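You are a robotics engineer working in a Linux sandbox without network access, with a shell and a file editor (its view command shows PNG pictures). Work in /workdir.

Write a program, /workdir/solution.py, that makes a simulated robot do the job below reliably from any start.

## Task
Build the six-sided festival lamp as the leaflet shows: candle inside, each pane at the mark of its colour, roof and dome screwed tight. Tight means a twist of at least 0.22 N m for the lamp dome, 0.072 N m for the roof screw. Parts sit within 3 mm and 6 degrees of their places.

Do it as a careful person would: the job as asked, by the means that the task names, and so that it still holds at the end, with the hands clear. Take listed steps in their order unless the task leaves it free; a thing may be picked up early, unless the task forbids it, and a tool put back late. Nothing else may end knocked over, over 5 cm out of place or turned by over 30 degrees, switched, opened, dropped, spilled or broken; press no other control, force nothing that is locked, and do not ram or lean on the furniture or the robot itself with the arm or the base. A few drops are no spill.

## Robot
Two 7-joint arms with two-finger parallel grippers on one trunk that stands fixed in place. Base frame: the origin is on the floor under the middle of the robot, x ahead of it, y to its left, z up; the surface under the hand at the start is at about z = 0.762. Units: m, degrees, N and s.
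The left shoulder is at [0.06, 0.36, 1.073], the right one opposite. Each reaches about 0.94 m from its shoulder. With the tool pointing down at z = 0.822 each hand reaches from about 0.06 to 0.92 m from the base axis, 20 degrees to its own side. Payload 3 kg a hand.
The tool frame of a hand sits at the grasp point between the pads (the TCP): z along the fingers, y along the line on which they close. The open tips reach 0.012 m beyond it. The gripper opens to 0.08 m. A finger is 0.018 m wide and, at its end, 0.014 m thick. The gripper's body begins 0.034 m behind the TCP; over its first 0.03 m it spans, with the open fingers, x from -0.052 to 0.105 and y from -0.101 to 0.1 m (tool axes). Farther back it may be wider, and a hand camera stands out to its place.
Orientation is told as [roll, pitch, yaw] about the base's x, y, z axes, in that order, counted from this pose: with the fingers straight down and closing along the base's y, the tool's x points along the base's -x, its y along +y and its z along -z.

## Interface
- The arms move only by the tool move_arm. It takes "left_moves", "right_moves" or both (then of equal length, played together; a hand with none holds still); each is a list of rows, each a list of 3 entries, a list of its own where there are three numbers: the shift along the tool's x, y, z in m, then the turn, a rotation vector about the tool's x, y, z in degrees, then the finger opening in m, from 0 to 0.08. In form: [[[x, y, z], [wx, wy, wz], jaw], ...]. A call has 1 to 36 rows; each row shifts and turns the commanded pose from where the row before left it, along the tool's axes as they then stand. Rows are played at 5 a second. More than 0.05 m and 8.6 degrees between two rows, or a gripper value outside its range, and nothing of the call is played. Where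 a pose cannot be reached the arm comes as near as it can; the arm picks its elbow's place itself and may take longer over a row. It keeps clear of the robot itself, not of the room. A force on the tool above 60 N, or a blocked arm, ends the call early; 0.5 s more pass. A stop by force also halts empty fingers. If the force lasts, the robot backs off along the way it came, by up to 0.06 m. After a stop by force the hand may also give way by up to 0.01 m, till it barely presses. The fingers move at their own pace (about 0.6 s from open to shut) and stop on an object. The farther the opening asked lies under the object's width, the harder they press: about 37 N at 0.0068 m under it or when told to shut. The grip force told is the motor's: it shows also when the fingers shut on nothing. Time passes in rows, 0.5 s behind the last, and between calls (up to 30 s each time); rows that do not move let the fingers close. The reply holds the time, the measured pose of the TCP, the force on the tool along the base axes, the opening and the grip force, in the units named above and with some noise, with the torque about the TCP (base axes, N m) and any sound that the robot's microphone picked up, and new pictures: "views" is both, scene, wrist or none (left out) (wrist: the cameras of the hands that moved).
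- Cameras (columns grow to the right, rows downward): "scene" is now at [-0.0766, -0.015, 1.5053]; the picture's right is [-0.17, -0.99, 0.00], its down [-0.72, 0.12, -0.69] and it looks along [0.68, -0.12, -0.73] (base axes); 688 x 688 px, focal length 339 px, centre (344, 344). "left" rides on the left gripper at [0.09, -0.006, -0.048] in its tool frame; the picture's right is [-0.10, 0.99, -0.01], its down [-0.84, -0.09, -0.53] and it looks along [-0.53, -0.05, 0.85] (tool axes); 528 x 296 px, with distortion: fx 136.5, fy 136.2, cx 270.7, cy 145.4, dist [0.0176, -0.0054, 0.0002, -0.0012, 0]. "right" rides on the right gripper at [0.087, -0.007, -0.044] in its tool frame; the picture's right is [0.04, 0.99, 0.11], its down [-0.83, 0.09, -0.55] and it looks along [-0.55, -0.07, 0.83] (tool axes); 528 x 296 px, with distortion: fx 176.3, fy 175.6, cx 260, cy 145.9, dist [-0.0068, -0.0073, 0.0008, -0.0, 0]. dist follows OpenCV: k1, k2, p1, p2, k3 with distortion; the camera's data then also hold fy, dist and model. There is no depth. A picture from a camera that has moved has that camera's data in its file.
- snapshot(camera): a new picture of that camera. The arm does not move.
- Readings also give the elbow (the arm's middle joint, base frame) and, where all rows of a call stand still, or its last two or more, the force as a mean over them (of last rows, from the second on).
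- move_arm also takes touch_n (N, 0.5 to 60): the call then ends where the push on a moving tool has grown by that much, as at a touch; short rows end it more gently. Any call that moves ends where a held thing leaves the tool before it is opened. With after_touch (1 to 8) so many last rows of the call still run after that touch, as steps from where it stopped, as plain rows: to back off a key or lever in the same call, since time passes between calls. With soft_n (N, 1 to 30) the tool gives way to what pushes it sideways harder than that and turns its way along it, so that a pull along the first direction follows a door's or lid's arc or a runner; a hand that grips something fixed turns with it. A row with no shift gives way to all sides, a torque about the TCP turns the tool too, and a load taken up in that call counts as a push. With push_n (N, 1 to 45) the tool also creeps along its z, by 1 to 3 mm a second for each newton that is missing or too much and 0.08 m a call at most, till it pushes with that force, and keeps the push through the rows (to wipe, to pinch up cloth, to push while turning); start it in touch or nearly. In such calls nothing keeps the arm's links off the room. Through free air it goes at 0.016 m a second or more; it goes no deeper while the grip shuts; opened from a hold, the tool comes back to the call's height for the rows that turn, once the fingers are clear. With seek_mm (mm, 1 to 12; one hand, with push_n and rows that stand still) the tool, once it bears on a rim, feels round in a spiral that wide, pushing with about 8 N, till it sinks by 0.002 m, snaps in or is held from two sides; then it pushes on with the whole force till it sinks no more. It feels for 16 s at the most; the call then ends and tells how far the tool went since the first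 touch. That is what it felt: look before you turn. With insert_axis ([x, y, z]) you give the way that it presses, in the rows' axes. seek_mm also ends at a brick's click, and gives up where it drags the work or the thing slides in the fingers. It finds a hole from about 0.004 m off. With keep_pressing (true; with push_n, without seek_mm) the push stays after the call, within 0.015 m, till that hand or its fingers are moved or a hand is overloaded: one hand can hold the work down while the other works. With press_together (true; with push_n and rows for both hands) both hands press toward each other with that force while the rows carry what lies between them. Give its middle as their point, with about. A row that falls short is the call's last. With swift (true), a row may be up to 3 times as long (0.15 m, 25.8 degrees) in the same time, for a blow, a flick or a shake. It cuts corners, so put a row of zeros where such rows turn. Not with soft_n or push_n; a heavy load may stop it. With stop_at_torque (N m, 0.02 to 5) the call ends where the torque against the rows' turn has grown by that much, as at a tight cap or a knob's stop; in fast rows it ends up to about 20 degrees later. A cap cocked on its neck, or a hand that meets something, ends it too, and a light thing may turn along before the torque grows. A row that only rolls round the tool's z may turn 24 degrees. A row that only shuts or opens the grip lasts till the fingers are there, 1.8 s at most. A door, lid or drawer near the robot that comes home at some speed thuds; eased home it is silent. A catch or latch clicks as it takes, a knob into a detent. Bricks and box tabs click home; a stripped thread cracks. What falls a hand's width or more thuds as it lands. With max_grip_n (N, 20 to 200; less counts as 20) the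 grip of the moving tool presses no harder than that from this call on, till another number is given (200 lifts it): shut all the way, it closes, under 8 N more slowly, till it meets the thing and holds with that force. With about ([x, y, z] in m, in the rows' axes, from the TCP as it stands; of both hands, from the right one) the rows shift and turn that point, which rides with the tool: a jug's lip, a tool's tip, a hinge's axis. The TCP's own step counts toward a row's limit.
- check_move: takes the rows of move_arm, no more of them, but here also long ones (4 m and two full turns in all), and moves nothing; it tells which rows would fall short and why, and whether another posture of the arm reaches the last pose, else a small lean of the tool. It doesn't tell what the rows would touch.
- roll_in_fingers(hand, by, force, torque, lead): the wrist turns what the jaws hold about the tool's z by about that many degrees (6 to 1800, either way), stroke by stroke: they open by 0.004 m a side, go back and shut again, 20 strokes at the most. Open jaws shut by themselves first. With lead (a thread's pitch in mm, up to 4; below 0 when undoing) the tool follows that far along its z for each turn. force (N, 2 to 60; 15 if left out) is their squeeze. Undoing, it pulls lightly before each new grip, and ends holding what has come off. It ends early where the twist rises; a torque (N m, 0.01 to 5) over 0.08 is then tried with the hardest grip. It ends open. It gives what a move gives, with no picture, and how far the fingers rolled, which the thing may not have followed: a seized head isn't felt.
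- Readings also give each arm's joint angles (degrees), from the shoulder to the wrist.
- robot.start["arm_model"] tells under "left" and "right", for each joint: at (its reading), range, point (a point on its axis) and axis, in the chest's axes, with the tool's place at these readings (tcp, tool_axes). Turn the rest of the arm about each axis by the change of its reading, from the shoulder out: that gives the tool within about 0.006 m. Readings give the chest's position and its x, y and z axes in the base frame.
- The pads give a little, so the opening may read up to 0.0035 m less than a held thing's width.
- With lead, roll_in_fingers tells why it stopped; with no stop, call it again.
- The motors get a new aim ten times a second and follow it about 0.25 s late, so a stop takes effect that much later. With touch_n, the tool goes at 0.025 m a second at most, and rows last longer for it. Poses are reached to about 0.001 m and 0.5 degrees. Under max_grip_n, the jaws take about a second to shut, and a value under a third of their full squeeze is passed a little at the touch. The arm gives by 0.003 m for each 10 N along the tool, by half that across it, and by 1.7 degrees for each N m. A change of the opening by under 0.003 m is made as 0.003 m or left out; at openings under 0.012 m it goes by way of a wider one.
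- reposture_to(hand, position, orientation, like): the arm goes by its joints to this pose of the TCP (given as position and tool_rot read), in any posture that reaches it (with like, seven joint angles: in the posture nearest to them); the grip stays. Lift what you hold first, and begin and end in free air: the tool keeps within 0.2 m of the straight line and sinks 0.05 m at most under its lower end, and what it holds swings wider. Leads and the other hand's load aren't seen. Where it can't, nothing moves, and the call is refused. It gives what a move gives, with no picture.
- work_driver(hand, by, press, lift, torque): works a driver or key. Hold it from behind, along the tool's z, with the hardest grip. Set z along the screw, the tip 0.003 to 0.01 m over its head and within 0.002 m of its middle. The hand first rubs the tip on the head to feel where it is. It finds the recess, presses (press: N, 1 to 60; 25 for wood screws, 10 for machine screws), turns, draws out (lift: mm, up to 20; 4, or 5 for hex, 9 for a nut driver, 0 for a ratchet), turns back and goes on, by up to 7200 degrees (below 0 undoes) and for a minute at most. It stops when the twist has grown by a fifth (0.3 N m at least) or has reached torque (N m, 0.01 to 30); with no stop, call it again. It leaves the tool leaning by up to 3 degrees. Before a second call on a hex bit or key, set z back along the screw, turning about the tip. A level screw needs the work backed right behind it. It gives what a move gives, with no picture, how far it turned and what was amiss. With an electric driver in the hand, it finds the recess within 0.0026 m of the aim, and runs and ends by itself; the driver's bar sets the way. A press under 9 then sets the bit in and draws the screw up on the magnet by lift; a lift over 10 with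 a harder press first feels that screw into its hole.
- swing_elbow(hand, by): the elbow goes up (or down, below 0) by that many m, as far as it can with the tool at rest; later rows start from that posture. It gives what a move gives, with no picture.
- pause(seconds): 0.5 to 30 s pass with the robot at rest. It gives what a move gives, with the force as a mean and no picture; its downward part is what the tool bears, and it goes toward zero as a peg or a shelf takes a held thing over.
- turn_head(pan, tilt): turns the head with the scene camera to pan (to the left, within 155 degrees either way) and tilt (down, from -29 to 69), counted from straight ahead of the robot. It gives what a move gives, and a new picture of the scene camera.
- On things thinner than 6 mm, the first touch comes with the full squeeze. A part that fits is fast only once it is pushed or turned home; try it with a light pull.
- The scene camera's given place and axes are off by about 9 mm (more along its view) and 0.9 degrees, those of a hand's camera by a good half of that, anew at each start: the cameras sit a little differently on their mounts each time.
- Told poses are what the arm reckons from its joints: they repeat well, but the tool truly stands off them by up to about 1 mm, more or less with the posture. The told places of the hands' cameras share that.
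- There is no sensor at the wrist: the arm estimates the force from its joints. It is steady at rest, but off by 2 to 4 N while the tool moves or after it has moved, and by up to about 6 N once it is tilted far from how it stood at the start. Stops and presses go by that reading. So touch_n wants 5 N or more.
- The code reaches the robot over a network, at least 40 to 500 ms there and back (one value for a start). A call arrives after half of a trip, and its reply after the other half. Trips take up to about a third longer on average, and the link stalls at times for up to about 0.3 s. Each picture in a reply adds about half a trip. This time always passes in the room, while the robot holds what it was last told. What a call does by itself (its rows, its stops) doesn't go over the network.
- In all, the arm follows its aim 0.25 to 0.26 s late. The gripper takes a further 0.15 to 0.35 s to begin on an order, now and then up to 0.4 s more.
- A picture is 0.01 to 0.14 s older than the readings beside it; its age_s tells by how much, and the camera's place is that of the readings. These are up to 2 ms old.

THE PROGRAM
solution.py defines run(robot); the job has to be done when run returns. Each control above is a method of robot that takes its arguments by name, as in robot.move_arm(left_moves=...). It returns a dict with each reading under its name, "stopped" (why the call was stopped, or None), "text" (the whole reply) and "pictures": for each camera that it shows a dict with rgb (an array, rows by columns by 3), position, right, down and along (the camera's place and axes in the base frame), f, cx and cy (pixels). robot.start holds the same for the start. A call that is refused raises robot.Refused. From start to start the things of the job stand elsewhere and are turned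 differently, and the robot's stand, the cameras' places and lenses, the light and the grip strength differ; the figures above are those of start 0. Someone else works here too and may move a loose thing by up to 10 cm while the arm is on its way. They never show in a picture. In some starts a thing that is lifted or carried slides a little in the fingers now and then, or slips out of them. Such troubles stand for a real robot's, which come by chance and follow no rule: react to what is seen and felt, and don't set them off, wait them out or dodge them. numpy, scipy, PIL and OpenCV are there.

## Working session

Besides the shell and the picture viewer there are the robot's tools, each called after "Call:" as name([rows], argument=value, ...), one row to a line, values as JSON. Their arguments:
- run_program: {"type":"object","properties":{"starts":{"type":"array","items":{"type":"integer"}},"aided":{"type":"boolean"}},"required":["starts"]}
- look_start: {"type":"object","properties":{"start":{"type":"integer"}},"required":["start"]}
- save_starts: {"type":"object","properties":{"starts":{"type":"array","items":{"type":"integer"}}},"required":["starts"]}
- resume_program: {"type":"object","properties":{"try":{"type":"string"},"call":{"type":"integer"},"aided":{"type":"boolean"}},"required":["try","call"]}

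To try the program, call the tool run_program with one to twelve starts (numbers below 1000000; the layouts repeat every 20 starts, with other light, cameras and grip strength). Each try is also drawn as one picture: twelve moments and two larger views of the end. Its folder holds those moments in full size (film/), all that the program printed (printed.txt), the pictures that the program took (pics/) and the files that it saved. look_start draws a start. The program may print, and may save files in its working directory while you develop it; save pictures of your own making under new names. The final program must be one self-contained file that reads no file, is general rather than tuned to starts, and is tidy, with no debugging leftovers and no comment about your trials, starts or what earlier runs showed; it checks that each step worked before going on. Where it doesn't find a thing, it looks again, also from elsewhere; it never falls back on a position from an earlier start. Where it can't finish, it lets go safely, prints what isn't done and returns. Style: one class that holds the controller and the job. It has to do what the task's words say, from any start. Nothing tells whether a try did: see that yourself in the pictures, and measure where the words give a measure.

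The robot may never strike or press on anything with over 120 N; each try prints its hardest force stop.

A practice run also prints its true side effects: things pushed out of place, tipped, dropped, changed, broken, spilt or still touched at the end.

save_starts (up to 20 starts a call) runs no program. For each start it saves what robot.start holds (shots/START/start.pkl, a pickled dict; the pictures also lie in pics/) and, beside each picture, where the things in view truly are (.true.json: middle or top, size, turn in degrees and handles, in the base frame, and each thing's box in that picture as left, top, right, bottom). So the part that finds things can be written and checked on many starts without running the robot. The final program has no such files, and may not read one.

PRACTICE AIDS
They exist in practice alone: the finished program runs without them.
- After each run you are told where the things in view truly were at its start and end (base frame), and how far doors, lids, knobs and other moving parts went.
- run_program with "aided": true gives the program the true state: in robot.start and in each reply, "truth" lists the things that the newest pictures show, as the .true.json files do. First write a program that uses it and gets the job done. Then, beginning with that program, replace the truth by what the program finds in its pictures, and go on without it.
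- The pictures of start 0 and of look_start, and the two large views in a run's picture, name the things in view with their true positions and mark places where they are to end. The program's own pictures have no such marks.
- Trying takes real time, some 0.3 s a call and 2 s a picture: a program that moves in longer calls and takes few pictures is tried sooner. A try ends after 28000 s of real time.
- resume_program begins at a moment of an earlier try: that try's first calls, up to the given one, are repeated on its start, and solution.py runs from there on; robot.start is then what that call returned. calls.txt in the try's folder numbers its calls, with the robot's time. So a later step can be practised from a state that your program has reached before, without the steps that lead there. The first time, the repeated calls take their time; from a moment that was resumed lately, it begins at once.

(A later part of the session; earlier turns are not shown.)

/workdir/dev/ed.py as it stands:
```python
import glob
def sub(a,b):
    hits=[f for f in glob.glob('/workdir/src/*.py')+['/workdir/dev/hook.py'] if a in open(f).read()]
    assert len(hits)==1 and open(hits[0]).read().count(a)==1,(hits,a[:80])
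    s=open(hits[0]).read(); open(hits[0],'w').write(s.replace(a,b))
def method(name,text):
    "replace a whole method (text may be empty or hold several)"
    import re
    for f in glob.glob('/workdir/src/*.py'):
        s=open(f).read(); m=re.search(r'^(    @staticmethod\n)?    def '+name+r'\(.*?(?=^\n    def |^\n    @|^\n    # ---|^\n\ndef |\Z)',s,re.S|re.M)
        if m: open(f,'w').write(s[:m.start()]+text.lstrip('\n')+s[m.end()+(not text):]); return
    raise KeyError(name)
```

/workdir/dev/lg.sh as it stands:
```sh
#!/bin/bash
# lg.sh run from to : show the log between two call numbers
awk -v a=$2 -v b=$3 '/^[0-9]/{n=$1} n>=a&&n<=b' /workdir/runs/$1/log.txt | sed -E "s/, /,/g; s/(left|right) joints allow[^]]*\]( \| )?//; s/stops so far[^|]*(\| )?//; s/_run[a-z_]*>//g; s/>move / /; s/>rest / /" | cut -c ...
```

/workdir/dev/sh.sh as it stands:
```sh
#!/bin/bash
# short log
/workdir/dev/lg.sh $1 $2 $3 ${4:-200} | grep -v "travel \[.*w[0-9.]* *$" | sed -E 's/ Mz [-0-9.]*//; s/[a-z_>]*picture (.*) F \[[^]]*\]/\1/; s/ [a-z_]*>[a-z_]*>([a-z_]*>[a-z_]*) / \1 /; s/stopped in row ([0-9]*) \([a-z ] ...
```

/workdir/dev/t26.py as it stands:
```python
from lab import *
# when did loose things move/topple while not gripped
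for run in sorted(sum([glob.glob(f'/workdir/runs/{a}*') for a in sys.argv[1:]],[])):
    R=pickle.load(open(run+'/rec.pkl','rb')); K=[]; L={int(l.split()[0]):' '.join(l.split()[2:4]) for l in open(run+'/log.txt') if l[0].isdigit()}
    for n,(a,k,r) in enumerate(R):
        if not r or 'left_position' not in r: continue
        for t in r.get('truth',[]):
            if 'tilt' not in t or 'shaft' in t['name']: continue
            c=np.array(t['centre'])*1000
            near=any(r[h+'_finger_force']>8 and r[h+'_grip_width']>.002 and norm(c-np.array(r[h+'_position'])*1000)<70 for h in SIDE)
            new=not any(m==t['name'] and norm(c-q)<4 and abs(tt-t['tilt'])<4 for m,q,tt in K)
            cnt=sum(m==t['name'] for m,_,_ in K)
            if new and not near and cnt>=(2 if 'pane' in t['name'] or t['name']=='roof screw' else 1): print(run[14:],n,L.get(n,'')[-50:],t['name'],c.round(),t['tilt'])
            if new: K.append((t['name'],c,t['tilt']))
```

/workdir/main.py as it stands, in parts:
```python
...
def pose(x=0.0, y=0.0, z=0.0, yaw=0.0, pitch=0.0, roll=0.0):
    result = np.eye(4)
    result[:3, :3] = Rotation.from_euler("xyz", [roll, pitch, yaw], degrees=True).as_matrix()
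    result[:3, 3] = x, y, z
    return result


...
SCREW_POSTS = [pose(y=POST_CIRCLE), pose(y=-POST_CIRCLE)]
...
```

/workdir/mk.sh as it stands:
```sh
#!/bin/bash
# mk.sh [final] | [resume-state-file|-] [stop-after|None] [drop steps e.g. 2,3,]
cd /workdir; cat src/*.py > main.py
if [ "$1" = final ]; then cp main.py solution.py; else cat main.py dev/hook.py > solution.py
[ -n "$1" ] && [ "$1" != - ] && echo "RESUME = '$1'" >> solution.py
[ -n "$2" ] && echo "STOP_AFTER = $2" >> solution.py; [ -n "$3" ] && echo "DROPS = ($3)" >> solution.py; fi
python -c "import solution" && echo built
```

Call:
run_program(starts=[3,4,5,8,10,12,13,16,18,19], aided=true)

```text
start 3: the program ran to its end; ended at 288 s after 151 calls; force stops 0; side effects: none; picture: runs/034_start3/film.png
truly, at the start (base frame, m): yellow mosaic pane middle [0.555, 0.1, 0.858], turned 19.0 degrees; red mosaic pane middle [0.647, 0.232, 0.858], turned -101.0 degrees; blue mosaic pane middle [0.592, 0.21, 0.858], turned -105.0 degrees; yellow mosaic pane middle [0.49, 0.22, 0.858], turned -174.0 degrees; red mosaic pane middle [0.68, 0.102, 0.858], turned 5.0 degrees; blue mosaic pane middle [0.486, 0.101, 0.858], turned 151.0 degrees; battery candle middle [0.536, -0.209, 0.854], turned -28.0 degrees; lamp roof middle [0.509, -0.346, 0.824], turned -123.0 degrees; roof screw middle [0.456, -0.2, 0.821], turned 82.0 degrees; roof screw middle [0.457, -0.23, 0.821], turned -89.0 degrees; lamp dome middle [0.692, -0.236, 0.841], turned -151.0 degrees; electric cross screwdriver middle [0.668, -0.402, 0.965], turned -89.0 degrees; way bar (green end pushed in: it drives in; red: o middle [0.664, -0.402, 0.914], slid to 0.005 (shut -0.005, open 0.005); electric cross screwdriver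 shaft middle [0.669, -0.401, 0.861], turned to 0.0 degrees (shut 0.0, open 360.0); tool block middle [0.67, -0.401, 0.841], turned -89.0 degrees; lamp frame middle [0.599, -0.068, 0.867], turned -89.0 degrees
truly, at the end (base frame, m): yellow mosaic pane middle [0.656, -0.067, 0.874], turned 91.0 degrees; red mosaic pane middle [0.647, 0.232, 0.858], turned -101.0 degrees; blue mosaic pane middle [0.592, 0.21, 0.858], turned -105.0 degrees; yellow mosaic pane middle [0.541, -0.069, 0.874], turned 91.0 degrees; red mosaic pane middle [0.679, 0.131, 0.847], turned 1.0 degrees; blue mosaic pane middle [0.486, 0.101, 0.858], turned 151.0 degrees; battery candle middle [0.599, -0.069, 0.87], turned -28.0 degrees; lamp roof middle [0.509, -0.347, 0.824], turned -123.0 degrees; lamp dome middle [0.692, -0.236, 0.841], turned -151.0 degrees; electric cross screwdriver middle [0.668, -0.402, 0.965], turned -89.0 degrees; tool block middle [0.67, -0.401, 0.841], turned -89.0 degrees
truly, parts that move: way bar (green end pushed in: it drives in; red: o slides from -5 (shut) to 5 (open) mm: 5 at the start, 5 to 5 on the way, 5 at the end; electric cross screwdriver shaft turns from 0 (shut) to 360 (open) degrees: 0 at the start, 0 to 0 on the way, -0 at the end
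[135] Trouble with pane 3: the left hand doesn't reach
[137] Trouble with pane 3: the left hand doesn't reach
[139] Trouble with pane 3: the left hand doesn't reach
[141] Trouble with pane 3: the left hand doesn't reach
[143] Trouble with pane 3: the left hand doesn't reach
[145] Trouble with pane 3: the left hand doesn't reach
[151] Not done: pane 3, pane 4, pane 5, pane 6, checking the frame, the roof, starting screw 1, starting screw 2, tightening screw 1, tightening screw 2, putting the screwdriver back, the dome, tightening the dome, checking the dome
[151] sim 288s real 362s

start 4: the program ran to its end; ended at 775 s after 420 calls; force stops 0; side effects: mosaic tools power is still touched; picture: runs/034_start4/film.png
truly, at the start (base frame, m): blue mosaic pane middle [0.586, 0.159, 0.843], turned 144.0 degrees; red mosaic pane middle [0.384, 0.167, 0.843], turned -94.0 degrees; yellow mosaic pane middle [0.471, 0.061, 0.843], turned -78.0 degrees; blue mosaic pane middle [0.401, 0.048, 0.843], turned -156.0 degrees; red mosaic pane middle [0.491, 0.164, 0.843], turned -10.0 degrees; yellow mosaic pane middle [0.581, 0.039, 0.843], turned -31.0 degrees; battery candle middle [0.451, -0.268, 0.839], turned 19.0 degrees; lamp roof middle [0.39, -0.375, 0.81], turned 60.0 degrees; lamp dome middle [0.606, -0.35, 0.826], turned 10.0 degrees; electric cross screwdriver middle [0.55, -0.465, 0.95], turned -93.0 degrees; way bar (green end pushed in: it drives in; red: o middle [0.546, -0.465, 0.9], slid to 0.005 (shut -0.005, open 0.005); electric cross screwdriver shaft middle [0.551, -0.465, 0.846], turned to 0.0 degrees (shut 0.0, open 360.0); tool block middle [0.552, -0.465, 0.826], turned -93.0 degrees; lamp frame middle [0.503, -0.127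, 0.852], turned -93.0 degrees; lamp board middle [0.483, -0.126, 0.795], turned -93.0 degrees; festival lamp leaflet middle [0.809, -0.068, 0.923], turned -86.0 degrees
truly, at the end (base frame, m): blue mosaic pane middle [0.558, -0.129, 0.859], turned 88.0 degrees; red mosaic pane middle [0.531, -0.078, 0.859], turned -32.0 degrees; yellow mosaic pane middle [0.475, -0.075, 0.859], turned -152.0 degrees; blue mosaic pane middle [0.444, -0.124, 0.859], turned 87.0 degrees; red mosaic pane middle [0.47, -0.175, 0.859], turned -32.0 degrees; yellow mosaic pane middle [0.528, -0.177, 0.859], turned 28.0 degrees; battery candle middle [0.501, -0.127, 0.855], turned 22.0 degrees; lamp roof middle [0.501, -0.126, 0.926], turned 88.0 degrees; roof screw middle [0.499, -0.192, 0.919], turned -88.0 degrees; roof screw middle [0.504, -0.061, 0.915], turned -146.0 degrees; lamp dome middle [0.606, -0.35, 0.826], turned 10.0 degrees; electric cross screwdriver middle [0.504, -0.061, 1.097], turned -122.0 degrees; way bar (green end pushed in: it drives in; red: o middle [0.499, -0.058, 1.047], slid to 0.005 (shut -0.005, open 0.005); electric cross screwdriver shaft middle [0.504, -0.061, 0.993], turned to -1830.3 degrees (shut 0.0, open 360.0); lamp frame middle [0.501, -0.127, 0.852], turned -92.0 degrees; lamp board middle [0.483, -0.126, 0.795], turned -93.0 degrees
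truly, parts that move: way bar (green end pushed in: it drives in; red: o slides from -5 (shut) to 5 (open) mm: 5 at the start, 5 to 5 on the way, 5 at the end; electric cross screwdriver shaft turns from 0 (shut) to 360 (open) degrees: 0 at the start, -1830.3 to 0 on the way, -1830.3 at the end
[420] Traceback (most recent call last):
  File "solution.py", line 1261, in run
    try: b.build()
         ~~~~~~~^^
  File "solution.py", line 1181, in build
    while steps and self.attempt(*steps[0]):
                    ~~~~~~~~~~~~^^^^^^^^^^^
  File "solution.py", line 1243, in attempt
    r=att(name,*a)
  File "solution.py", line 1173, in attempt
    step(*arguments)
    ~~~~^^^^^^^^^^^^
  File "solution.py", line 1103, in drive_screw
    screw.seat = SCREW_POSTS[number] @ pose(z=117)
                             ^^^^^^
NameError: name 'number' is not defined

[420] sim 774s real 1034s

start 5: the program ran to its end; ended at 803 s after 406 calls; force stops 0; side effects: mosaic tools power is still touched; picture: runs/034_start5/film.png
truly, at the start (base frame, m): yellow mosaic pane middle [0.52, 0.245, 0.841], turned 152.0 degrees; red mosaic pane middle [0.375, 0.226, 0.841], turned -177.0 degrees; blue mosaic pane middle [0.349, 0.117, 0.841], turned 108.0 degrees; yellow mosaic pane middle [0.434, 0.216, 0.841], turned 39.0 degrees; red mosaic pane middle [0.432, 0.108, 0.841], turned -1.0 degrees; blue mosaic pane middle [0.531, 0.127, 0.841], turned 96.0 degrees; battery candle middle [0.465, -0.174, 0.837], turned -39.0 degrees; lamp roof middle [0.424, -0.357, 0.807], turned 75.0 degrees; roof screw middle [0.354, -0.198, 0.804], turned 113.0 degrees; roof screw middle [0.356, -0.228, 0.804], turned -86.0 degrees; lamp dome middle [0.569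, -0.227, 0.824], turned -16.0 degrees; electric cross screwdriver middle [0.576, -0.389, 0.948], turned -86.0 degrees; way bar (green end pushed in: it drives in; red: o middle [0.571, -0.389, 0.897], slid to 0.005 (shut -0.005, open 0.005); electric cross screwdriver shaft middle [0.577, -0.389, 0.844], turned to 0.0 degrees (shut 0.0, open 360.0); tool block middle [0.577, -0.389, 0.824], turned -86.0 degrees; lamp frame middle [0.489, -0.059, 0.85], turned -86.0 degrees
truly, at the end (base frame, m): yellow mosaic pane middle [0.547, -0.054, 0.857], turned 94.0 degrees; red mosaic pane middle [0.465, -0.109, 0.857], turned 154.0 degrees; blue mosaic pane middle [0.522, -0.105, 0.857], turned -146.0 degrees; yellow mosaic pane middle [0.433, -0.061, 0.857], turned -86.0 degrees; red mosaic pane middle [0.516, -0.006, 0.857], turned -26.0 degrees; blue mosaic pane middle [0.458, -0.01, 0.857], turned -146.0 degrees; battery candle middle [0.49, -0.058, 0.853], turned -72.0 degrees; lamp roof middle [0.49, -0.057, 0.923], turned 94.0 degrees; roof screw middle [0.485, 0.008, 0.912], turned -95.0 degrees; lamp dome middle [0.569, -0.227, 0.824], turned -16.0 degrees; electric cross screwdriver middle [0.484, 0.009, 1.095], turned -145.0 degrees; way bar (green end pushed in: it drives in; red: o middle [0.482, 0.013, 1.045], slid to 0.005 (shut -0.005, open 0.005); electric cross screwdriver shaft middle [0.485, 0.008, 0.991], turned to -1845.3 degrees (shut 0.0, open 360.0); lamp frame middle [0.49, -0.058, 0.85], turned -86.0 degrees; lamp board middle [0.47, -0.06, 0.793], turned -86.0 degrees; festival lamp leaflet middle [0.791, -0.016, 0.918], turned -91.0 degrees
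truly, parts that move: way bar (green end pushed in: it drives in; red: o slides from -5 (shut) to 5 (open) mm: 5 at the start, 5 to 5 on the way, 5 at the end; electric cross screwdriver shaft turns from 0 (shut) to 360 (open) degrees: 0 at the start, -1845.3 to 0 on the way, -1845.3 at the end
[62] Trouble with the candle: the candle isn't in its seat
[406] Traceback (most recent call last):
  File "solution.py", line 1261, in run
    try: b.build()
         ~~~~~~~^^
  File "solution.py", line 1181, in build
    while steps and self.attempt(*steps[0]):
                    ~~~~~~~~~~~~^^^^^^^^^^^
  File "solution.py", line 1243, in attempt
    r=att(name,*a)
  File "solution.py", line 1173, in attempt
    step(*arguments)
    ~~~~^^^^^^^^^^^^
  File "solution.py", line 1103, in drive_screw
    screw.seat = SCREW_POSTS[number] @ pose(z=117)
                             ^^^^^^
NameError: name 'number' is not defined

[406] sim 803s real 1017s

start 8: the program ran to its end; ended at 808 s after 374 calls; force stops 0; side effects: none; picture: runs/034_start8/film.png
truly, at the start (base frame, m): red mosaic pane middle [0.52, 0.175, 0.853], turned -28.0 degrees; blue mosaic pane middle [0.437, 0.056, 0.853], turned -30.0 degrees; yellow mosaic pane middle [0.608, 0.049, 0.853], turned -28.0 degrees; red mosaic pane middle [0.423, 0.18, 0.853], turned -99.0 degrees; blue mosaic pane middle [0.507, 0.046, 0.853], turned 20.0 degrees; yellow mosaic pane middle [0.608, 0.146, 0.853], turned -98.0 degrees; battery candle middle [0.422, -0.297, 0.849], turned 72.0 degrees; lamp roof middle [0.425, -0.411, 0.82], turned 78.0 degrees; roof screw middle [0.362, -0.23, 0.808], turned -109.0 degrees; lamp dome middle [0.622, -0.319, 0.836], turned 25.0 degrees;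 electric cross screwdriver middle [0.574, -0.461, 0.96], turned -94.0 degrees; way bar (green end pushed in: it drives in; red: o middle [0.568, -0.461, 0.91], slid to 0.005 (shut -0.005, open 0.005); electric cross screwdriver shaft middle [0.573, -0.461, 0.856], turned to 0.0 degrees (shut 0.0, open 360.0); lamp frame middle [0.534, -0.122, 0.862], turned -94.0 degrees; tool block middle [0.572, -0.461, 0.836], turned -94.0 degrees; lamp board middle [0.514, -0.121, 0.805], turned -94.0 degrees
truly, at the end (base frame, m): red mosaic pane middle [0.591, -0.126, 0.869], turned -94.0 degrees; blue mosaic pane middle [0.567, -0.075, 0.869], turned -34.0 degrees; yellow mosaic pane middle [0.559, -0.173, 0.869], turned 26.0 degrees; red mosaic pane middle [0.478, -0.118, 0.869], turned -94.0 degrees; blue mosaic pane middle [0.502, -0.169, 0.869], turned 146.0 degrees; yellow mosaic pane middle [0.51, -0.07, 0.869], turned 25.0 degrees; battery candle middle [0.535, -0.121, 0.865], turned 44.0 degrees; lamp roof middle [0.535, -0.121, 0.936], turned 86.0 degrees; lamp dome middle [0.622, -0.319, 0.836], turned 25.0 degrees; electric cross screwdriver middle [0.574, -0.463, 0.96], turned -94.0 degrees; way bar (green end pushed in: it drives in; red: o middle [0.568, -0.461, 0.91], slid to 0.005 (shut -0.005, open 0.005); tool block middle [0.573, -0.461, 0.836], turned -94.0 degrees
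truly, parts that move: way bar (green end pushed in: it drives in; red: o slides from -5 (shut) to 5 (open) mm: 5 at the start, 5 to 5 on the way, 5 at the end; electric cross screwdriver shaft turns from 0 (shut) to 360 (open) degrees: 0 at the start, 0 to 0 on the way, 0 at the end
[205] Trouble with pane 6: the yellow pane slipped out of the fingers
[343] Trouble with starting screw 2: something is in the right hand's way
[349] Trouble with starting screw 2: something is in the right hand's way
[355] Trouble with starting screw 2: something is in the right hand's way
[361] Trouble with starting screw 2: something is in the right hand's way
[367] Trouble with starting screw 2: something is in the right hand's way
[373] Trouble with starting screw 2: something is in the right hand's way
[374] Not done: starting screw 2, tightening screw 1, tightening screw 2, putting the screwdriver back, the dome, tightening the dome, checking the dome
[374] sim 808s real 822s

start 10: the program ran to its end; ended at 661 s after 340 calls; force stops 0; side effects: mosaic tools power is still touched; picture: runs/034_start10/film.png
truly, at the start (base frame, m): yellow mosaic pane middle [0.615, 0.291, 0.786], turned 11.0 degrees; blue mosaic pane middle [0.7, 0.167, 0.786], turned 177.0 degrees; red mosaic pane middle [0.684, 0.29, 0.786], turned -12.0 degrees; yellow mosaic pane middle [0.622, 0.165, 0.786], turned 169.0 degrees; blue mosaic pane middle [0.52, 0.168, 0.786], turned -10.0 degrees; red mosaic pane middle [0.53, 0.287, 0.786], turned 14.0 degrees; battery candle middle [0.557, -0.171, 0.782], turned 11.0 degrees; lamp roof middle [0.551, -0.279, 0.752], turned 164.0 degrees; roof screw middle [0.483, -0.132, 0.749], turned 165.0 degrees; roof screw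 middle [0.483, -0.162, 0.749], turned 24.0 degrees; lamp dome middle [0.662, -0.207, 0.769], turned -108.0 degrees; electric cross screwdriver middle [0.691, -0.339, 0.893], turned -90.0 degrees; way bar (green end pushed in: it drives in; red: o middle [0.687, -0.339, 0.842], slid to 0.005 (shut -0.005, open 0.005); electric cross screwdriver shaft middle [0.692, -0.338, 0.789], turned to 0.0 degrees (shut 0.0, open 360.0); lamp frame middle [0.629, -0.003, 0.795], turned -90.0 degrees; tool block middle [0.692, -0.338, 0.769], turned -90.0 degrees
truly, at the end (base frame, m): yellow mosaic pane middle [0.686, -0.004, 0.802], turned -91.0 degrees; blue mosaic pane middle [0.6, -0.052, 0.802], turned 149.0 degrees; red mosaic pane middle [0.657, -0.052, 0.802], turned 29.0 degrees; yellow mosaic pane middle [0.572, 0.0, 0.802], turned 89.0 degrees; blue mosaic pane middle [0.659, 0.047, 0.802], turned -31.0 degrees; red mosaic pane middle [0.601, 0.047, 0.802], turned 28.0 degrees; battery candle middle [0.63, -0.002, 0.798], turned 10.0 degrees; lamp roof middle [0.629, -0.002, 0.868], turned -91.0 degrees; roof screw middle [0.628, -0.068, 0.861], turned 158.0 degrees; roof screw middle [0.63, 0.064, 0.857], turned 26.0 degrees; lamp dome middle [0.662, -0.207, 0.769], turned -108.0 degrees; electric cross screwdriver middle [0.63, 0.064, 1.04], turned -119.0 degrees; way bar (green end pushed in: it drives in; red: o middle [0.626, 0.066, 0.989], slid to 0.005 (shut -0.005, open 0.005); electric cross screwdriver shaft middle [0.63, 0.064, 0.936], turned to -1840.1 degrees (shut 0.0, open 360.0); lamp frame middle [0.629, -0.002, 0.795], turned -91.0 degrees; lamp board middle [0.609, -0.003, 0.738], turned -90.0 degrees
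truly, parts that move: way bar (green end pushed in: it drives in; red: o slides from -5 (shut) to 5 (open) mm: 5 at the start, 5 to 5 on the way, 5 at the end; electric cross screwdriver shaft turns from 0 (shut) to 360 (open) degrees: 0 at the start, -1840.1 to 0 on the way, -1840.1 at the end
[340] Traceback (most recent call last):
  File "solution.py", line 1261, in run
    try: b.build()
         ~~~~~~~^^
  File "solution.py", line 1181, in build
    while steps and self.attempt(*steps[0]):
                    ~~~~~~~~~~~~^^^^^^^^^^^
  File "solution.py", line 1243, in attempt
    r=att(name,*a)
  File "solution.py", line 1173, in attempt
    step(*arguments)
    ~~~~^^^^^^^^^^^^
  File "solution.py", line 1103, in drive_screw
    screw.seat = SCREW_POSTS[number] @ pose(z=117)
                             ^^^^^^
NameError: name 'number' is not defined

[340] sim 661s real 880s

start 12: the program ran to its end; ended at 730 s after 350 calls; force stops 0; side effects: mosaic tools power is still touched; picture: runs/034_start12/film.png
truly, at the start (base frame, m): red mosaic pane middle [0.519, 0.252, 0.843], turned -96.0 degrees; blue mosaic pane middle [0.626, 0.245, 0.843], turned -94.0 degrees; yellow mosaic pane middle [0.437, 0.139, 0.843], turned -179.0 degrees; red mosaic pane middle [0.596, 0.123, 0.843], turned -178.0 degrees; blue mosaic pane middle [0.527, 0.132, 0.843], turned -94.0 degrees; yellow mosaic pane middle [0.459, 0.251, 0.843], turned 159.0 degrees; battery candle middle [0.41, -0.219, 0.839], turned -40.0 degrees; lamp roof middle [0.397, -0.339, 0.81], turned -168.0 degrees; lamp dome middle [0.611, -0.237, 0.826], turned -77.0 degrees; electric cross screwdriver middle [0.577, -0.336, 0.95], turned -94.0 degrees; way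 bar (green end pushed in: it drives in; red: o middle [0.57, -0.336, 0.9], slid to 0.005 (shut -0.005, open 0.005); electric cross screwdriver shaft middle [0.574, -0.338, 0.846], turned to 0.1 degrees (shut 0.0, open 360.0); tool block middle [0.574, -0.338, 0.826], turned -94.0 degrees; lamp frame middle [0.534, -0.031, 0.852], turned -94.0 degrees; lamp board middle [0.514, -0.037, 0.795], turned -94.0 degrees; festival lamp leaflet middle [0.825, -0.133, 0.922], turned -91.0 degrees
truly, at the end (base frame, m): red mosaic pane middle [0.477, -0.028, 0.859], turned -94.0 degrees; blue mosaic pane middle [0.501, -0.08, 0.859], turned -34.0 degrees; yellow mosaic pane middle [0.558, -0.084, 0.859], turned 26.0 degrees; red mosaic pane middle [0.59, -0.035, 0.859], turned 86.0 degrees; blue mosaic pane middle [0.565, 0.016, 0.859], turned -35.0 degrees; yellow mosaic pane middle [0.508, 0.019, 0.859], turned 26.0 degrees; battery candle middle [0.534, -0.033, 0.855], turned -39.0 degrees; lamp roof middle [0.534, -0.032, 0.926], turned -95.0 degrees; roof screw middle [0.529, -0.098, 0.918], turned -150.0 degrees; lamp dome middle [0.611, -0.237, 0.826], turned -77.0 degrees; electric cross screwdriver middle [0.538, 0.034, 1.097], turned -124.0 degrees; way bar (green end pushed in: it drives in; red: o middle [0.534, 0.037, 1.047], slid to 0.005 (shut -0.005, open 0.005); electric cross screwdriver shaft middle [0.538, 0.034, 0.994], turned to -1821.6 degrees (shut 0.0, open 360.0); lamp frame middle [0.534, -0.032, 0.852], turned -94.0 degrees; lamp board middle [0.514, -0.037, 0.795], turned -94.0 degrees; festival lamp leaflet middle [0.825, -0.133, 0.922], turned -91.0 degrees
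truly, parts that move: way bar (green end pushed in: it drives in; red: o slides from -5 (shut) to 5 (open) mm: 5 at the start, 5 to 5 on the way, 5 at the end; electric cross screwdriver shaft turns from 0 (shut) to 360 (open) degrees: 0.1 at the start, -1821.6 to 0.1 on the way, -1821.6 at the end
[233] Trouble with the roof: the roof slipped out of the fingers
[350] Traceback (most recent call last):
  File "solution.py", line 1261, in run
    try: b.build()
         ~~~~~~~^^
  File "solution.py", line 1181, in build
    while steps and self.attempt(*steps[0]):
                    ~~~~~~~~~~~~^^^^^^^^^^^
  File "solution.py", line 1243, in attempt
    r=att(name,*a)
  File "solution.py", line 1173, in attempt
    step(*arguments)
    ~~~~^^^^^^^^^^^^
  File "solution.py", line 1103, in drive_screw
    screw.seat = SCREW_POSTS[number] @ pose(z=117)
                             ^^^^^^
NameError: name 'number' is not defined

[350] sim 730s real 849s

start 13: the program ran to its end; ended at 969 s after 451 calls; force stops 0; side effects: mosaic roof was dropped, not set down; picture: runs/034_start13/film.png
truly, at the start (base frame, m): yellow mosaic pane middle [0.474, 0.273, 0.866], turned 24.0 degrees; blue mosaic pane middle [0.384, 0.136, 0.866], turned 32.0 degrees; red mosaic pane middle [0.382, 0.262, 0.866], turned -161.0 degrees; yellow mosaic pane middle [0.473, 0.145, 0.866], turned -12.0 degrees; blue mosaic pane middle [0.563, 0.154, 0.866], turned -146.0 degrees; red mosaic pane middle [0.569, 0.266, 0.866], turned 169.0 degrees; battery candle middle [0.434, -0.182, 0.862], turned -148.0 degrees; lamp roof middle [0.394, -0.328, 0.832], turned 148.0 degrees; lamp dome middle [0.628, -0.224, 0.849], turned -99.0 degrees; electric cross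 screwdriver middle [0.606, -0.35, 0.973], turned -84.0 degrees; way bar (green end pushed in: it drives in; red: o middle [0.602, -0.35, 0.922], slid to 0.005 (shut -0.005, open 0.005); electric cross screwdriver shaft middle [0.607, -0.35, 0.869], turned to 0.0 degrees (shut 0.0, open 360.0); tool block middle [0.607, -0.349, 0.849], turned -84.0 degrees; lamp frame middle [0.51, -0.022, 0.875], turned -84.0 degrees; festival lamp leaflet middle [0.813, -0.015, 0.947], turned -87.0 degrees; lamp board middle [0.49, -0.024, 0.818], turned -84.0 degrees
truly, at the end (base frame, m): yellow mosaic pane middle [0.453, -0.029, 0.882], turned -85.0 degrees; blue mosaic pane middle [0.487, -0.075, 0.882], turned 156.0 degrees; red mosaic pane middle [0.477, 0.025, 0.882], turned 35.0 degrees; yellow mosaic pane middle [0.567, -0.018, 0.882], turned 96.0 degrees; blue mosaic pane middle [0.533, 0.03, 0.882], turned -24.0 degrees; red mosaic pane middle [0.543, -0.069, 0.882], turned -145.0 degrees; battery candle middle [0.51, -0.023, 0.878], turned -149.0 degrees; lamp roof middle [0.693, 0.004, 0.822], turned -3.0 degrees; lamp dome middle [0.628, -0.224, 0.849], turned -99.0 degrees; electric cross screwdriver middle [0.606, -0.351, 0.973], turned -84.0 degrees; way bar (green end pushed in: it drives in; red: o middle [0.602, -0.351, 0.922], slid to 0.005 (shut -0.005, open 0.005); electric cross screwdriver shaft middle [0.607, -0.35, 0.869], turned to -0.0 degrees (shut 0.0, open 360.0)
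truly, parts that move: way bar (green end pushed in: it drives in; red: o slides from -5 (shut) to 5 (open) mm: 5 at the start, 5 to 5 on the way, 5 at the end; electric cross screwdriver shaft turns from 0 (shut) to 360 (open) degrees: 0 at the start, 0 to 0 on the way, -0 at the end
[94] Trouble with pane 2: the yellow pane slipped out of the fingers
[269] Trouble with the roof: the frame isn't where it was seen
[299] Trouble with the roof: the frame is nowhere to be seen
[329] Trouble with the roof: the frame is nowhere to be seen
[336] Trouble with the roof: the roof slipped out of the fingers
[396] Trouble with the roof: the roof is nowhere to be seen
[450] Trouble with the roof: the roof is nowhere to be seen
[451] Not done: the roof, starting screw 1, starting screw 2, tightening screw 1, tightening screw 2, putting the screwdriver back, the dome, tightening the dome, checking the dome
[451] sim 969s real 1035s

start 16: the program ran to its end; ended at 763 s after 348 calls; force stops 0; side effects: mosaic tools power is still touched; picture: runs/034_start16/film.png
truly, at the start (base frame, m): yellow mosaic pane middle [0.549, 0.206, 0.846], turned 18.0 degrees; blue mosaic pane middle [0.622, 0.205, 0.846], turned -178.0 degrees; red mosaic pane middle [0.532, 0.319, 0.846], turned -167.0 degrees; yellow mosaic pane middle [0.442, 0.315, 0.846], turned 148.0 degrees; blue mosaic pane middle [0.636, 0.325, 0.846], turned 14.0 degrees; red mosaic pane middle [0.447, 0.195, 0.846], turned -162.0 degrees; battery candle middle [0.493, -0.146, 0.842], turned 56.0 degrees; lamp roof middle [0.483, -0.281, 0.813], turned -122.0 degrees; lamp dome middle [0.598, -0.138, 0.829], turned 2.0 degrees; electric cross screwdriver middle [0.641, -0.303,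 0.953], turned -88.0 degrees; way bar (green end pushed in: it drives in; red: o middle [0.637, -0.303, 0.903], slid to 0.005 (shut -0.005, open 0.005); lamp frame middle [0.564, 0.03, 0.855], turned -88.0 degrees; electric cross screwdriver shaft middle [0.642, -0.303, 0.849], turned to -0.0 degrees (shut 0.0, open 360.0); lamp board middle [0.544, 0.029, 0.798], turned -88.0 degrees; tool block middle [0.642, -0.302, 0.829], turned -88.0 degrees; festival lamp leaflet middle [0.845, -0.018, 0.925], turned -90.0 degrees
truly, at the end (base frame, m): yellow mosaic pane middle [0.621, 0.031, 0.862], turned 92.0 degrees; blue mosaic pane middle [0.59, 0.08, 0.862], turned 152.0 degrees; red mosaic pane middle [0.594, -0.019, 0.862], turned -148.0 degrees; yellow mosaic pane middle [0.506, 0.027, 0.862], turned 92.0 degrees; blue mosaic pane middle [0.536, -0.021, 0.862], turned -28.0 degrees; red mosaic pane middle [0.534, 0.078, 0.862], turned 32.0 degrees; battery candle middle [0.563, 0.029, 0.858], turned 55.0 degrees; lamp roof middle [0.564, 0.03, 0.929], turned -88.0 degrees; roof screw middle [0.565, -0.037, 0.921], turned -66.0 degrees; roof screw middle [0.561, 0.095, 0.918], turned 77.0 degrees; lamp dome middle [0.598, -0.138, 0.829], turned 2.0 degrees; electric cross screwdriver middle [0.561, 0.094, 1.1], turned -116.0 degrees; way bar (green end pushed in: it drives in; red: o middle [0.557, 0.097, 1.05], slid to 0.005 (shut -0.005, open 0.005); electric cross screwdriver shaft middle [0.561, 0.095, 0.996], turned to -1792.0 degrees (shut 0.0, open 360.0); lamp frame middle [0.563, 0.029, 0.855], turned -88.0 degrees; lamp board middle [0.544, 0.029, 0.798], turned -88.0 degrees
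truly, parts that move: way bar (green end pushed in: it drives in; red: o slides from -5 (shut) to 5 (open) mm: 5 at the start, 5 to 5 on the way, 5 at the end; electric cross screwdriver shaft turns from 0 (shut) to 360 (open) degrees: -0 at the start, -1792 to -0 on the way, -1792 at the end
[348] Traceback (most recent call last):
  File "solution.py", line 1261, in run
    try: b.build()
         ~~~~~~~^^
  File "solution.py", line 1181, in build
    while steps and self.attempt(*steps[0]):
                    ~~~~~~~~~~~~^^^^^^^^^^^
  File "solution.py", line 1243, in attempt
    r=att(name,*a)
  File "solution.py", line 1173, in attempt
    step(*arguments)
    ~~~~^^^^^^^^^^^^
  File "solution.py", line 1103, in drive_screw
    screw.seat = SCREW_POSTS[number] @ pose(z=117)
                             ^^^^^^
NameError: name 'number' is not defined

[348] sim 763s real 953s

start 18: the program ran to its end; ended at 910 s after 387 calls; force stops 0; side effects: mosaic tools power is still touched; picture: runs/034_start18/film.png
truly, at the start (base frame, m): yellow mosaic pane middle [0.656, 0.266, 0.817], turned 34.0 degrees; red mosaic pane middle [0.462, 0.123, 0.817], turned 108.0 degrees; blue mosaic pane middle [0.55, 0.258, 0.817], turned 88.0 degrees; yellow mosaic pane middle [0.638, 0.152, 0.817], turned 100.0 degrees; red mosaic pane middle [0.566, 0.145, 0.817], turned -172.0 degrees; blue mosaic pane middle [0.491, 0.264, 0.817], turned -98.0 degrees; battery candle middle [0.497, -0.191, 0.813], turned 19.0 degrees; lamp roof middle [0.476, -0.303, 0.783], turned 87.0 degrees; roof screw middle [0.423, -0.142, 0.771], turned 57.0 degrees; lamp dome middle [0.66, -0.197, 0.8], turned 46.0 degrees; electric cross screwdriver middle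 [0.653, -0.324, 0.924], turned -90.0 degrees; way bar (green end pushed in: it drives in; red: o middle [0.647, -0.325, 0.873], slid to 0.005 (shut -0.005, open 0.005); electric cross screwdriver shaft middle [0.651, -0.326, 0.82], turned to 0.1 degrees (shut 0.0, open 360.0); tool block middle [0.651, -0.326, 0.8], turned -90.0 degrees; lamp frame middle [0.587, -0.015, 0.826], turned -89.0 degrees; lamp board middle [0.567, -0.024, 0.769], turned -90.0 degrees
truly, at the end (base frame, m): yellow mosaic pane middle [0.53, -0.016, 0.833], turned -90.0 degrees; red mosaic pane middle [0.56, -0.066, 0.833], turned 151.0 degrees; blue mosaic pane middle [0.558, 0.034, 0.833], turned -149.0 degrees; yellow mosaic pane middle [0.644, -0.015, 0.833], turned 91.0 degrees; red mosaic pane middle [0.615, 0.034, 0.833], turned 151.0 degrees; blue mosaic pane middle [0.617, -0.064, 0.833], turned -149.0 degrees; battery candle middle [0.588, -0.014, 0.829], turned 20.0 degrees; lamp roof middle [0.588, -0.014, 0.899], turned 91.0 degrees; roof screw middle [0.588, -0.081, 0.892], turned 115.0 degrees; lamp dome middle [0.66, -0.197, 0.8], turned 46.0 degrees; electric cross screwdriver middle [0.584, 0.05, 1.072], turned -118.0 degrees; way bar (green end pushed in: it drives in; red: o middle [0.58, 0.053, 1.021], slid to 0.005 (shut -0.005, open 0.005); electric cross screwdriver shaft middle [0.585, 0.051, 0.968], turned to -1829.1 degrees (shut 0.0, open 360.0); lamp frame middle [0.587, -0.015, 0.826], turned -89.0 degrees; lamp board middle [0.567, -0.024, 0.769], turned -90.0 degrees; festival lamp leaflet middle [0.879, -0.079, 0.891], turned -94.0 degrees
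truly, parts that move: way bar (green end pushed in: it drives in; red: o slides from -5 (shut) to 5 (open) mm: 5 at the start, 5 to 5 on the way, 5 at the end; electric cross screwdriver shaft turns from 0 (shut) to 360 (open) degrees: 0.1 at the start, -1829.1 to 0.1 on the way, -1829.1 at the end
[73] Trouble with pane 1: the yellow pane catches 2 mm down its grooves
[387] Traceback (most recent call last):
  File "solution.py", line 1261, in run
    try: b.build()
         ~~~~~~~^^
  File "solution.py", line 1181, in build
    while steps and self.attempt(*steps[0]):
                    ~~~~~~~~~~~~^^^^^^^^^^^
  File "solution.py", line 1243, in attempt
    r=att(name,*a)
  File "solution.py", line 1173, in attempt
    step(*arguments)
    ~~~~^^^^^^^^^^^^
  File "solution.py", line 1103, in drive_screw
    screw.seat = SCREW_POSTS[number] @ pose(z=117)
                             ^^^^^^
NameError: name 'number' is not defined

[387] sim 910s real 1028s

start 19: the program ran to its end; ended at 672 s after 336 calls; force stops 0; side effects: mosaic tools power is still touched; picture: runs/034_start19/film.png
truly, at the start (base frame, m): red mosaic pane middle [0.466, 0.237, 0.81], turned -144.0 degrees; blue mosaic pane middle [0.659, 0.139, 0.81], turned 161.0 degrees; yellow mosaic pane middle [0.48, 0.118, 0.81], turned 177.0 degrees; red mosaic pane middle [0.627, 0.268, 0.81], turned 144.0 degrees; blue mosaic pane middle [0.545, 0.127, 0.81], turned -178.0 degrees; yellow mosaic pane middle [0.574, 0.238, 0.81], turned 92.0 degrees; battery candle middle [0.562, -0.228, 0.806], turned -133.0 degrees; lamp roof middle [0.548, -0.357, 0.776], turned -36.0 degrees; roof screw middle [0.48, -0.184, 0.773], turned -83.0 degrees; roof screw middle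 [0.484, -0.214, 0.773], turned -54.0 degrees; lamp dome middle [0.708, -0.254, 0.793], turned 35.0 degrees; electric cross screwdriver middle [0.712, -0.364, 0.917], turned -83.0 degrees; way bar (green end pushed in: it drives in; red: o middle [0.707, -0.364, 0.866], slid to 0.005 (shut -0.005, open 0.005); electric cross screwdriver shaft middle [0.712, -0.363, 0.813], turned to -0.0 degrees (shut 0.0, open 360.0); tool block middle [0.713, -0.363, 0.793], turned -83.0 degrees; lamp frame middle [0.609, -0.038, 0.819], turned -83.0 degrees
truly, at the end (base frame, m): red mosaic pane middle [0.55, -0.043, 0.826], turned 97.0 degrees; blue mosaic pane middle [0.584, -0.089, 0.826], turned 156.0 degrees; yellow mosaic pane middle [0.573, 0.01, 0.826], turned 36.0 degrees; red mosaic pane middle [0.664, -0.031, 0.826], turned 96.0 degrees; blue mosaic pane middle [0.63, 0.016, 0.826], turned 156.0 degrees; yellow mosaic pane middle [0.641, -0.082, 0.826], turned -144.0 degrees; battery candle middle [0.607, -0.036, 0.822], turned -168.0 degrees; lamp roof middle [0.606, -0.036, 0.892], turned -84.0 degrees; roof screw middle [0.614, -0.102, 0.885], turned -86.0 degrees; roof screw middle [0.6, 0.029, 0.881], turned -48.0 degrees; lamp dome middle [0.708, -0.254, 0.793], turned 35.0 degrees; electric cross screwdriver middle [0.598, 0.028, 1.064], turned -143.0 degrees; way bar (green end pushed in: it drives in; red: o middle [0.596, 0.033, 1.014], slid to 0.005 (shut -0.005, open 0.005); electric cross screwdriver shaft middle [0.599, 0.029, 0.96], turned to -1800.8 degrees (shut 0.0, open 360.0); lamp frame middle [0.607, -0.036, 0.819], turned -84.0 degrees; lamp board middle [0.589, -0.04, 0.762], turned -83.0 degrees
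truly, parts that move: way bar (green end pushed in: it drives in; red: o slides from -5 (shut) to 5 (open) mm: 5 at the start, 5 to 5 on the way, 5 at the end; electric cross screwdriver shaft turns from 0 (shut) to 360 (open) degrees: -0 at the start, -1800.8 to -0 on the way, -1800.8 at the end
[336] Traceback (most recent call last):
  File "solution.py", line 1261, in run
    try: b.build()
         ~~~~~~~^^
  File "solution.py", line 1181, in build
    while steps and self.attempt(*steps[0]):
                    ~~~~~~~~~~~~^^^^^^^^^^^
  File "solution.py", line 1243, in attempt
    r=att(name,*a)
  File "solution.py", line 1173, in attempt
    step(*arguments)
    ~~~~^^^^^^^^^^^^
  File "solution.py", line 1103, in drive_screw
    screw.seat = SCREW_POSTS[number] @ pose(z=117)
                             ^^^^^^
NameError: name 'number' is not defined

[336] sim 672s real 871s
```

```bash
cd /workdir
cat > dev/lint.py <<'E'
import symtable,builtins,re,sys
s=open('/workdir/main.py').read(); t=symtable.symtable(s,'m','exec'); G={x.get_name() for x in t.get_symbols() if x.is_assigned() or x.is_imported() or x.is_namespace()}
def walk(t):
    for x in t.get_symbols():
        if x.is_global() and x.get_name() not in G and not hasattr(builtins,x.get_name()): print('UNDEFINED',t.get_name(),x.get_name())
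        if t.get_type()=='function' and x.is_local() and x.is_assigned() and not x.is_referenced() and x.get_name()!='_' and not any(x.get_name() in c.get_identifiers() for c in t.get_children()): print('unused',t.get_name(),x.get_name())
    for c in t.get_children(): walk(c)
walk(t)
D=set(re.findall(r'def (\w+)',s))|set(re.findall(r'self\.(\w+) =',s))
for a in set(re.findall(r'self\.(\w+)',s))-D: print('NO ATTR',a)
for g in G|D:
    if len(re.findall(r'\b'+g+r'\b',s))<2 and g not in('__init__','run'): print('unused',g)
for i,l in enumerate(s.split('\n'),1):
    if len(l)>120: print('long',i,l.strip()[:40])
E
sed -i 's|^python -c "import solution"|python dev/lint.py; python -c "import solution"|' mk.sh
cd dev; cat > e.py <<'E'
from ed import *
sub("        screw.seat = SCREW_POSTS[number] @ pose(z=117)\n","")
E
python e.py; cd ..; ./mk.sh; dev/sh.sh 034_start3 112 137
```

```text
unused lathe angles
unused shape normal
unused match line
unused edge_map edges
unused edge_map way
unused edge_score rows
unused edge_score columns
unused edge_score way
unused edge_score width
unused search place
unused room points
unused route swing
unused route height
unused route rise
unused look_around aim
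unused guesses views
unused gauge pivot
unused read_marks rows
unused read_marks columns
unused stand_screw hole
unused drive_screw head
unused checked
long 634 + lean(place @ DOWN) / 200 + sum(abs(car
long 748 self.accept(part, self.rate(part, views,
built
112 t218 r fit_pane>thread [655.6,-79.1,1019.0] [-0.3,-7.2,91.0] F [-1.0,3.7,0.0] w4.0  
113 t219 r lift>lift [655.6,-78.9,1014.3] [-0.4,-7.4,91.0] F [-1.5,3.6,0.6] w4.0  
114 t221 r fit_pane>thread [656.7,-67.4,1011.2] [0.0,0.4,90.6] F [-0.4,1.5,-0.7] w4.0  
115 t223 r fit_pane>thread [655.8,-67.7,999.5] [-0.4,0.1,90.6] F [0.4,2.1,-0.1] w4.0  
116 t226 r fit_pane>thread [655.7,-67.2,922.2] [-0.1,0.0,90.7] F [0.0,3.5,-0.5] w4.0  
117 t228 r fit_pane>thread [656.1,-67.4,915.3] [0.0,0.1,90.6] F [-0.5,0.7,0.6] w4.0  r7 TOUCH
118 t230 r fit_pane>let_go>grip [655.9,-68.4,915.2] [-0.5,0.2,90.6] F [0.2,0.6,1.2] w22.1  
119 t231 r lift>lift [656.2,-68.0,954.9] [-0.5,0.2,90.6] F [-0.6,0.6,-1.0] w22.1  
121 t234 r [636.2,-68.4,969.6] [-0.3,-0.1,50.5] w22.1 PIC 
=== 4 pane 3 (call 121)
125 t244 l [677.3,122.5,1029.8] [0.3,-0.3,-134.1] w22.1 PIC 
127 t249 l [680.0,103.4,934.5] [0.5,-0.3,-174.3] w22.1 PIC 
    search red pane  True [0.69,0.67] [679.5,101.9,806.6,-0.3,0.3,5.9] err [-0.2,0.1,0.6] yaw 1.0 lean 0.4/0
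128 t250 l take>settle [679.7,102.2,929.2] [0.1,-0.1,-173.9] F [-0.1,-0.5,1.2] w22.1  
129 t251 l take>settle [679.7,102.6,927.6] [0.2,-0.2,-173.9] F [-0.2,-0.1,0.0] w22.1  
130 t252 l take>settle [680.5,102.6,929.0] [0.2,-0.2,-173.9] F [-0.8,0.9,0.7] w22.1  
131 t254 l take_by_top>take [679.9,102.4,901.0] [0.2,-0.2,-173.9] F [0.4,0.6,1.3] w22.1  
132 t255 l take>grip [679.9,102.5,901.1] [0.2,-0.2,-174.4] F [0.4,0.2,0.5] w4.0  
133 t257 l lift>lift [680.3,102.9,975.6] [0.1,-0.2,-174.4] F [-1.2,-0.3,-0.5] w4.0  
134 check left hand would fall short: row 3,4 (row 3: joint 1 at its end (1 is at the shoulder); short by 0.079 m and 45.0 degrees; another posture of the arm 
135 check left hand would fall short: row 3,4 (row 3: joint 1 at its end (1 is at the shoulder); short by 0.079 m and 11.0 degrees; another posture of the arm 
!!! Trouble with pane 3: the left hand doesn't reach
136 check left hand would fall short: row 3,4 (row 3: joint 1 at its end (1 is at the shoulder); short by 0.079 m and 45.0 degrees; another posture of the arm 
!!! Trouble with pane 3: the left hand doesn't reach
```

```bash
cd /workdir/dev && python t26.py 034 | cut -c1-220 | head -40
```

```text
034_start10 339 r drive_screw roof screw [630.  64. 857.] 0
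034_start13 94 l fit_pane>pick>lift>lift yellow mosaic pane [475. 152. 865.] 8
034_start13 95 l guesses>look_around>picture_from>travel yellow mosaic pane [474. 173. 856.] 42
034_start13 336 r guesses>look_around>picture_from>travel lamp roof [684.   2. 824.] 168
034_start13 336 r guesses>look_around>picture_from>travel festival lamp leaflet [843. -15. 947.] 0
034_start13 337 r guesses>look_around>picture_from>travel lamp roof [693.   4. 822.] 158
034_start13 341 r guesses>look_around>picture_from>travel festival lamp leaflet [910. -15. 947.] 0
034_start16 347 r drive_screw roof screw [561.  95. 918.] 0
034_start19 335 r drive_screw roof screw [600.  29. 881.] 0
034_start3 149 l withdraw>put_back>let_go>grip red mosaic pane [680. 106. 858.] 5
034_start3 150 l put_back>let_go>lift>lift red mosaic pane [679. 131. 847.] 41
034_start4 419 r drive_screw roof screw [504. -61. 915.] 0
034_start5 53 r fit_candle>let_go>grip battery candle [484. -56. 855.] 7
034_start5 54 r fit_candle>let_go>lift>lift battery candle [482. -55. 904.] 4
034_start5 55 r confirm>picture_beside>picture_from>travel battery candle [501. -69. 919.] 4
034_start5 57 r look_at_lamp>look_around>picture_from>travel battery candle [508. -98. 983.] 4
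034_start5 59 r look_at_lamp>look_around>picture_from>travel battery candle [459. -89. 983.] 4
034_start5 61 r look_at_lamp>look_around>picture_from>travel battery candle [451. -42. 983.] 4
034_start5 63 r guesses>look_around>picture_from>travel battery candle [ 401.  -47. 1020.] 3
034_start5 65 r guesses>look_around>picture_from>travel battery candle [ 463. -144. 1019.] 3
034_start5 67 r guesses>look_around>picture_from>travel battery candle [ 568.  -99. 1020.] 3
034_start5 69 r guesses>look_around>picture_from>travel battery candle [357.  47. 918.] 3
034_start5 71 r guesses>look_around>picture_from>travel battery candle [368.  13. 918.] 3
034_start5 73 r guesses>look_around>picture_from>travel battery candle [405.  18. 918.] 2
034_start5 75 r guesses>look_around>picture_from>travel battery candle [324. -66. 919.] 2
034_start5 77 r guesses>look_around>picture_from>travel battery candle [ 334. -101.  918.] 1
034_start5 79 r guesses>look_around>picture_from>travel battery candle [371. -96. 917.] 2
034_start5 81 r guesses>look_around>picture_from>travel battery candle [ 441.  -43. 1019.] 1
034_start5 83 r guesses>look_around>picture_from>travel battery candle [ 501. -141. 1020.] 1
034_start5 85 r guesses>look_around>picture_from>travel battery candle [ 609.  -98. 1039.] 1
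034_start5 87 r guesses>look_around>picture_from>travel battery candle [ 627. -137.  917.] 1
034_start5 89 r guesses>look_around>picture_from>travel battery candle [ 628. -134.  837.] 0
034_start5 405 r drive_screw roof screw [485.   8. 912.] 0
```

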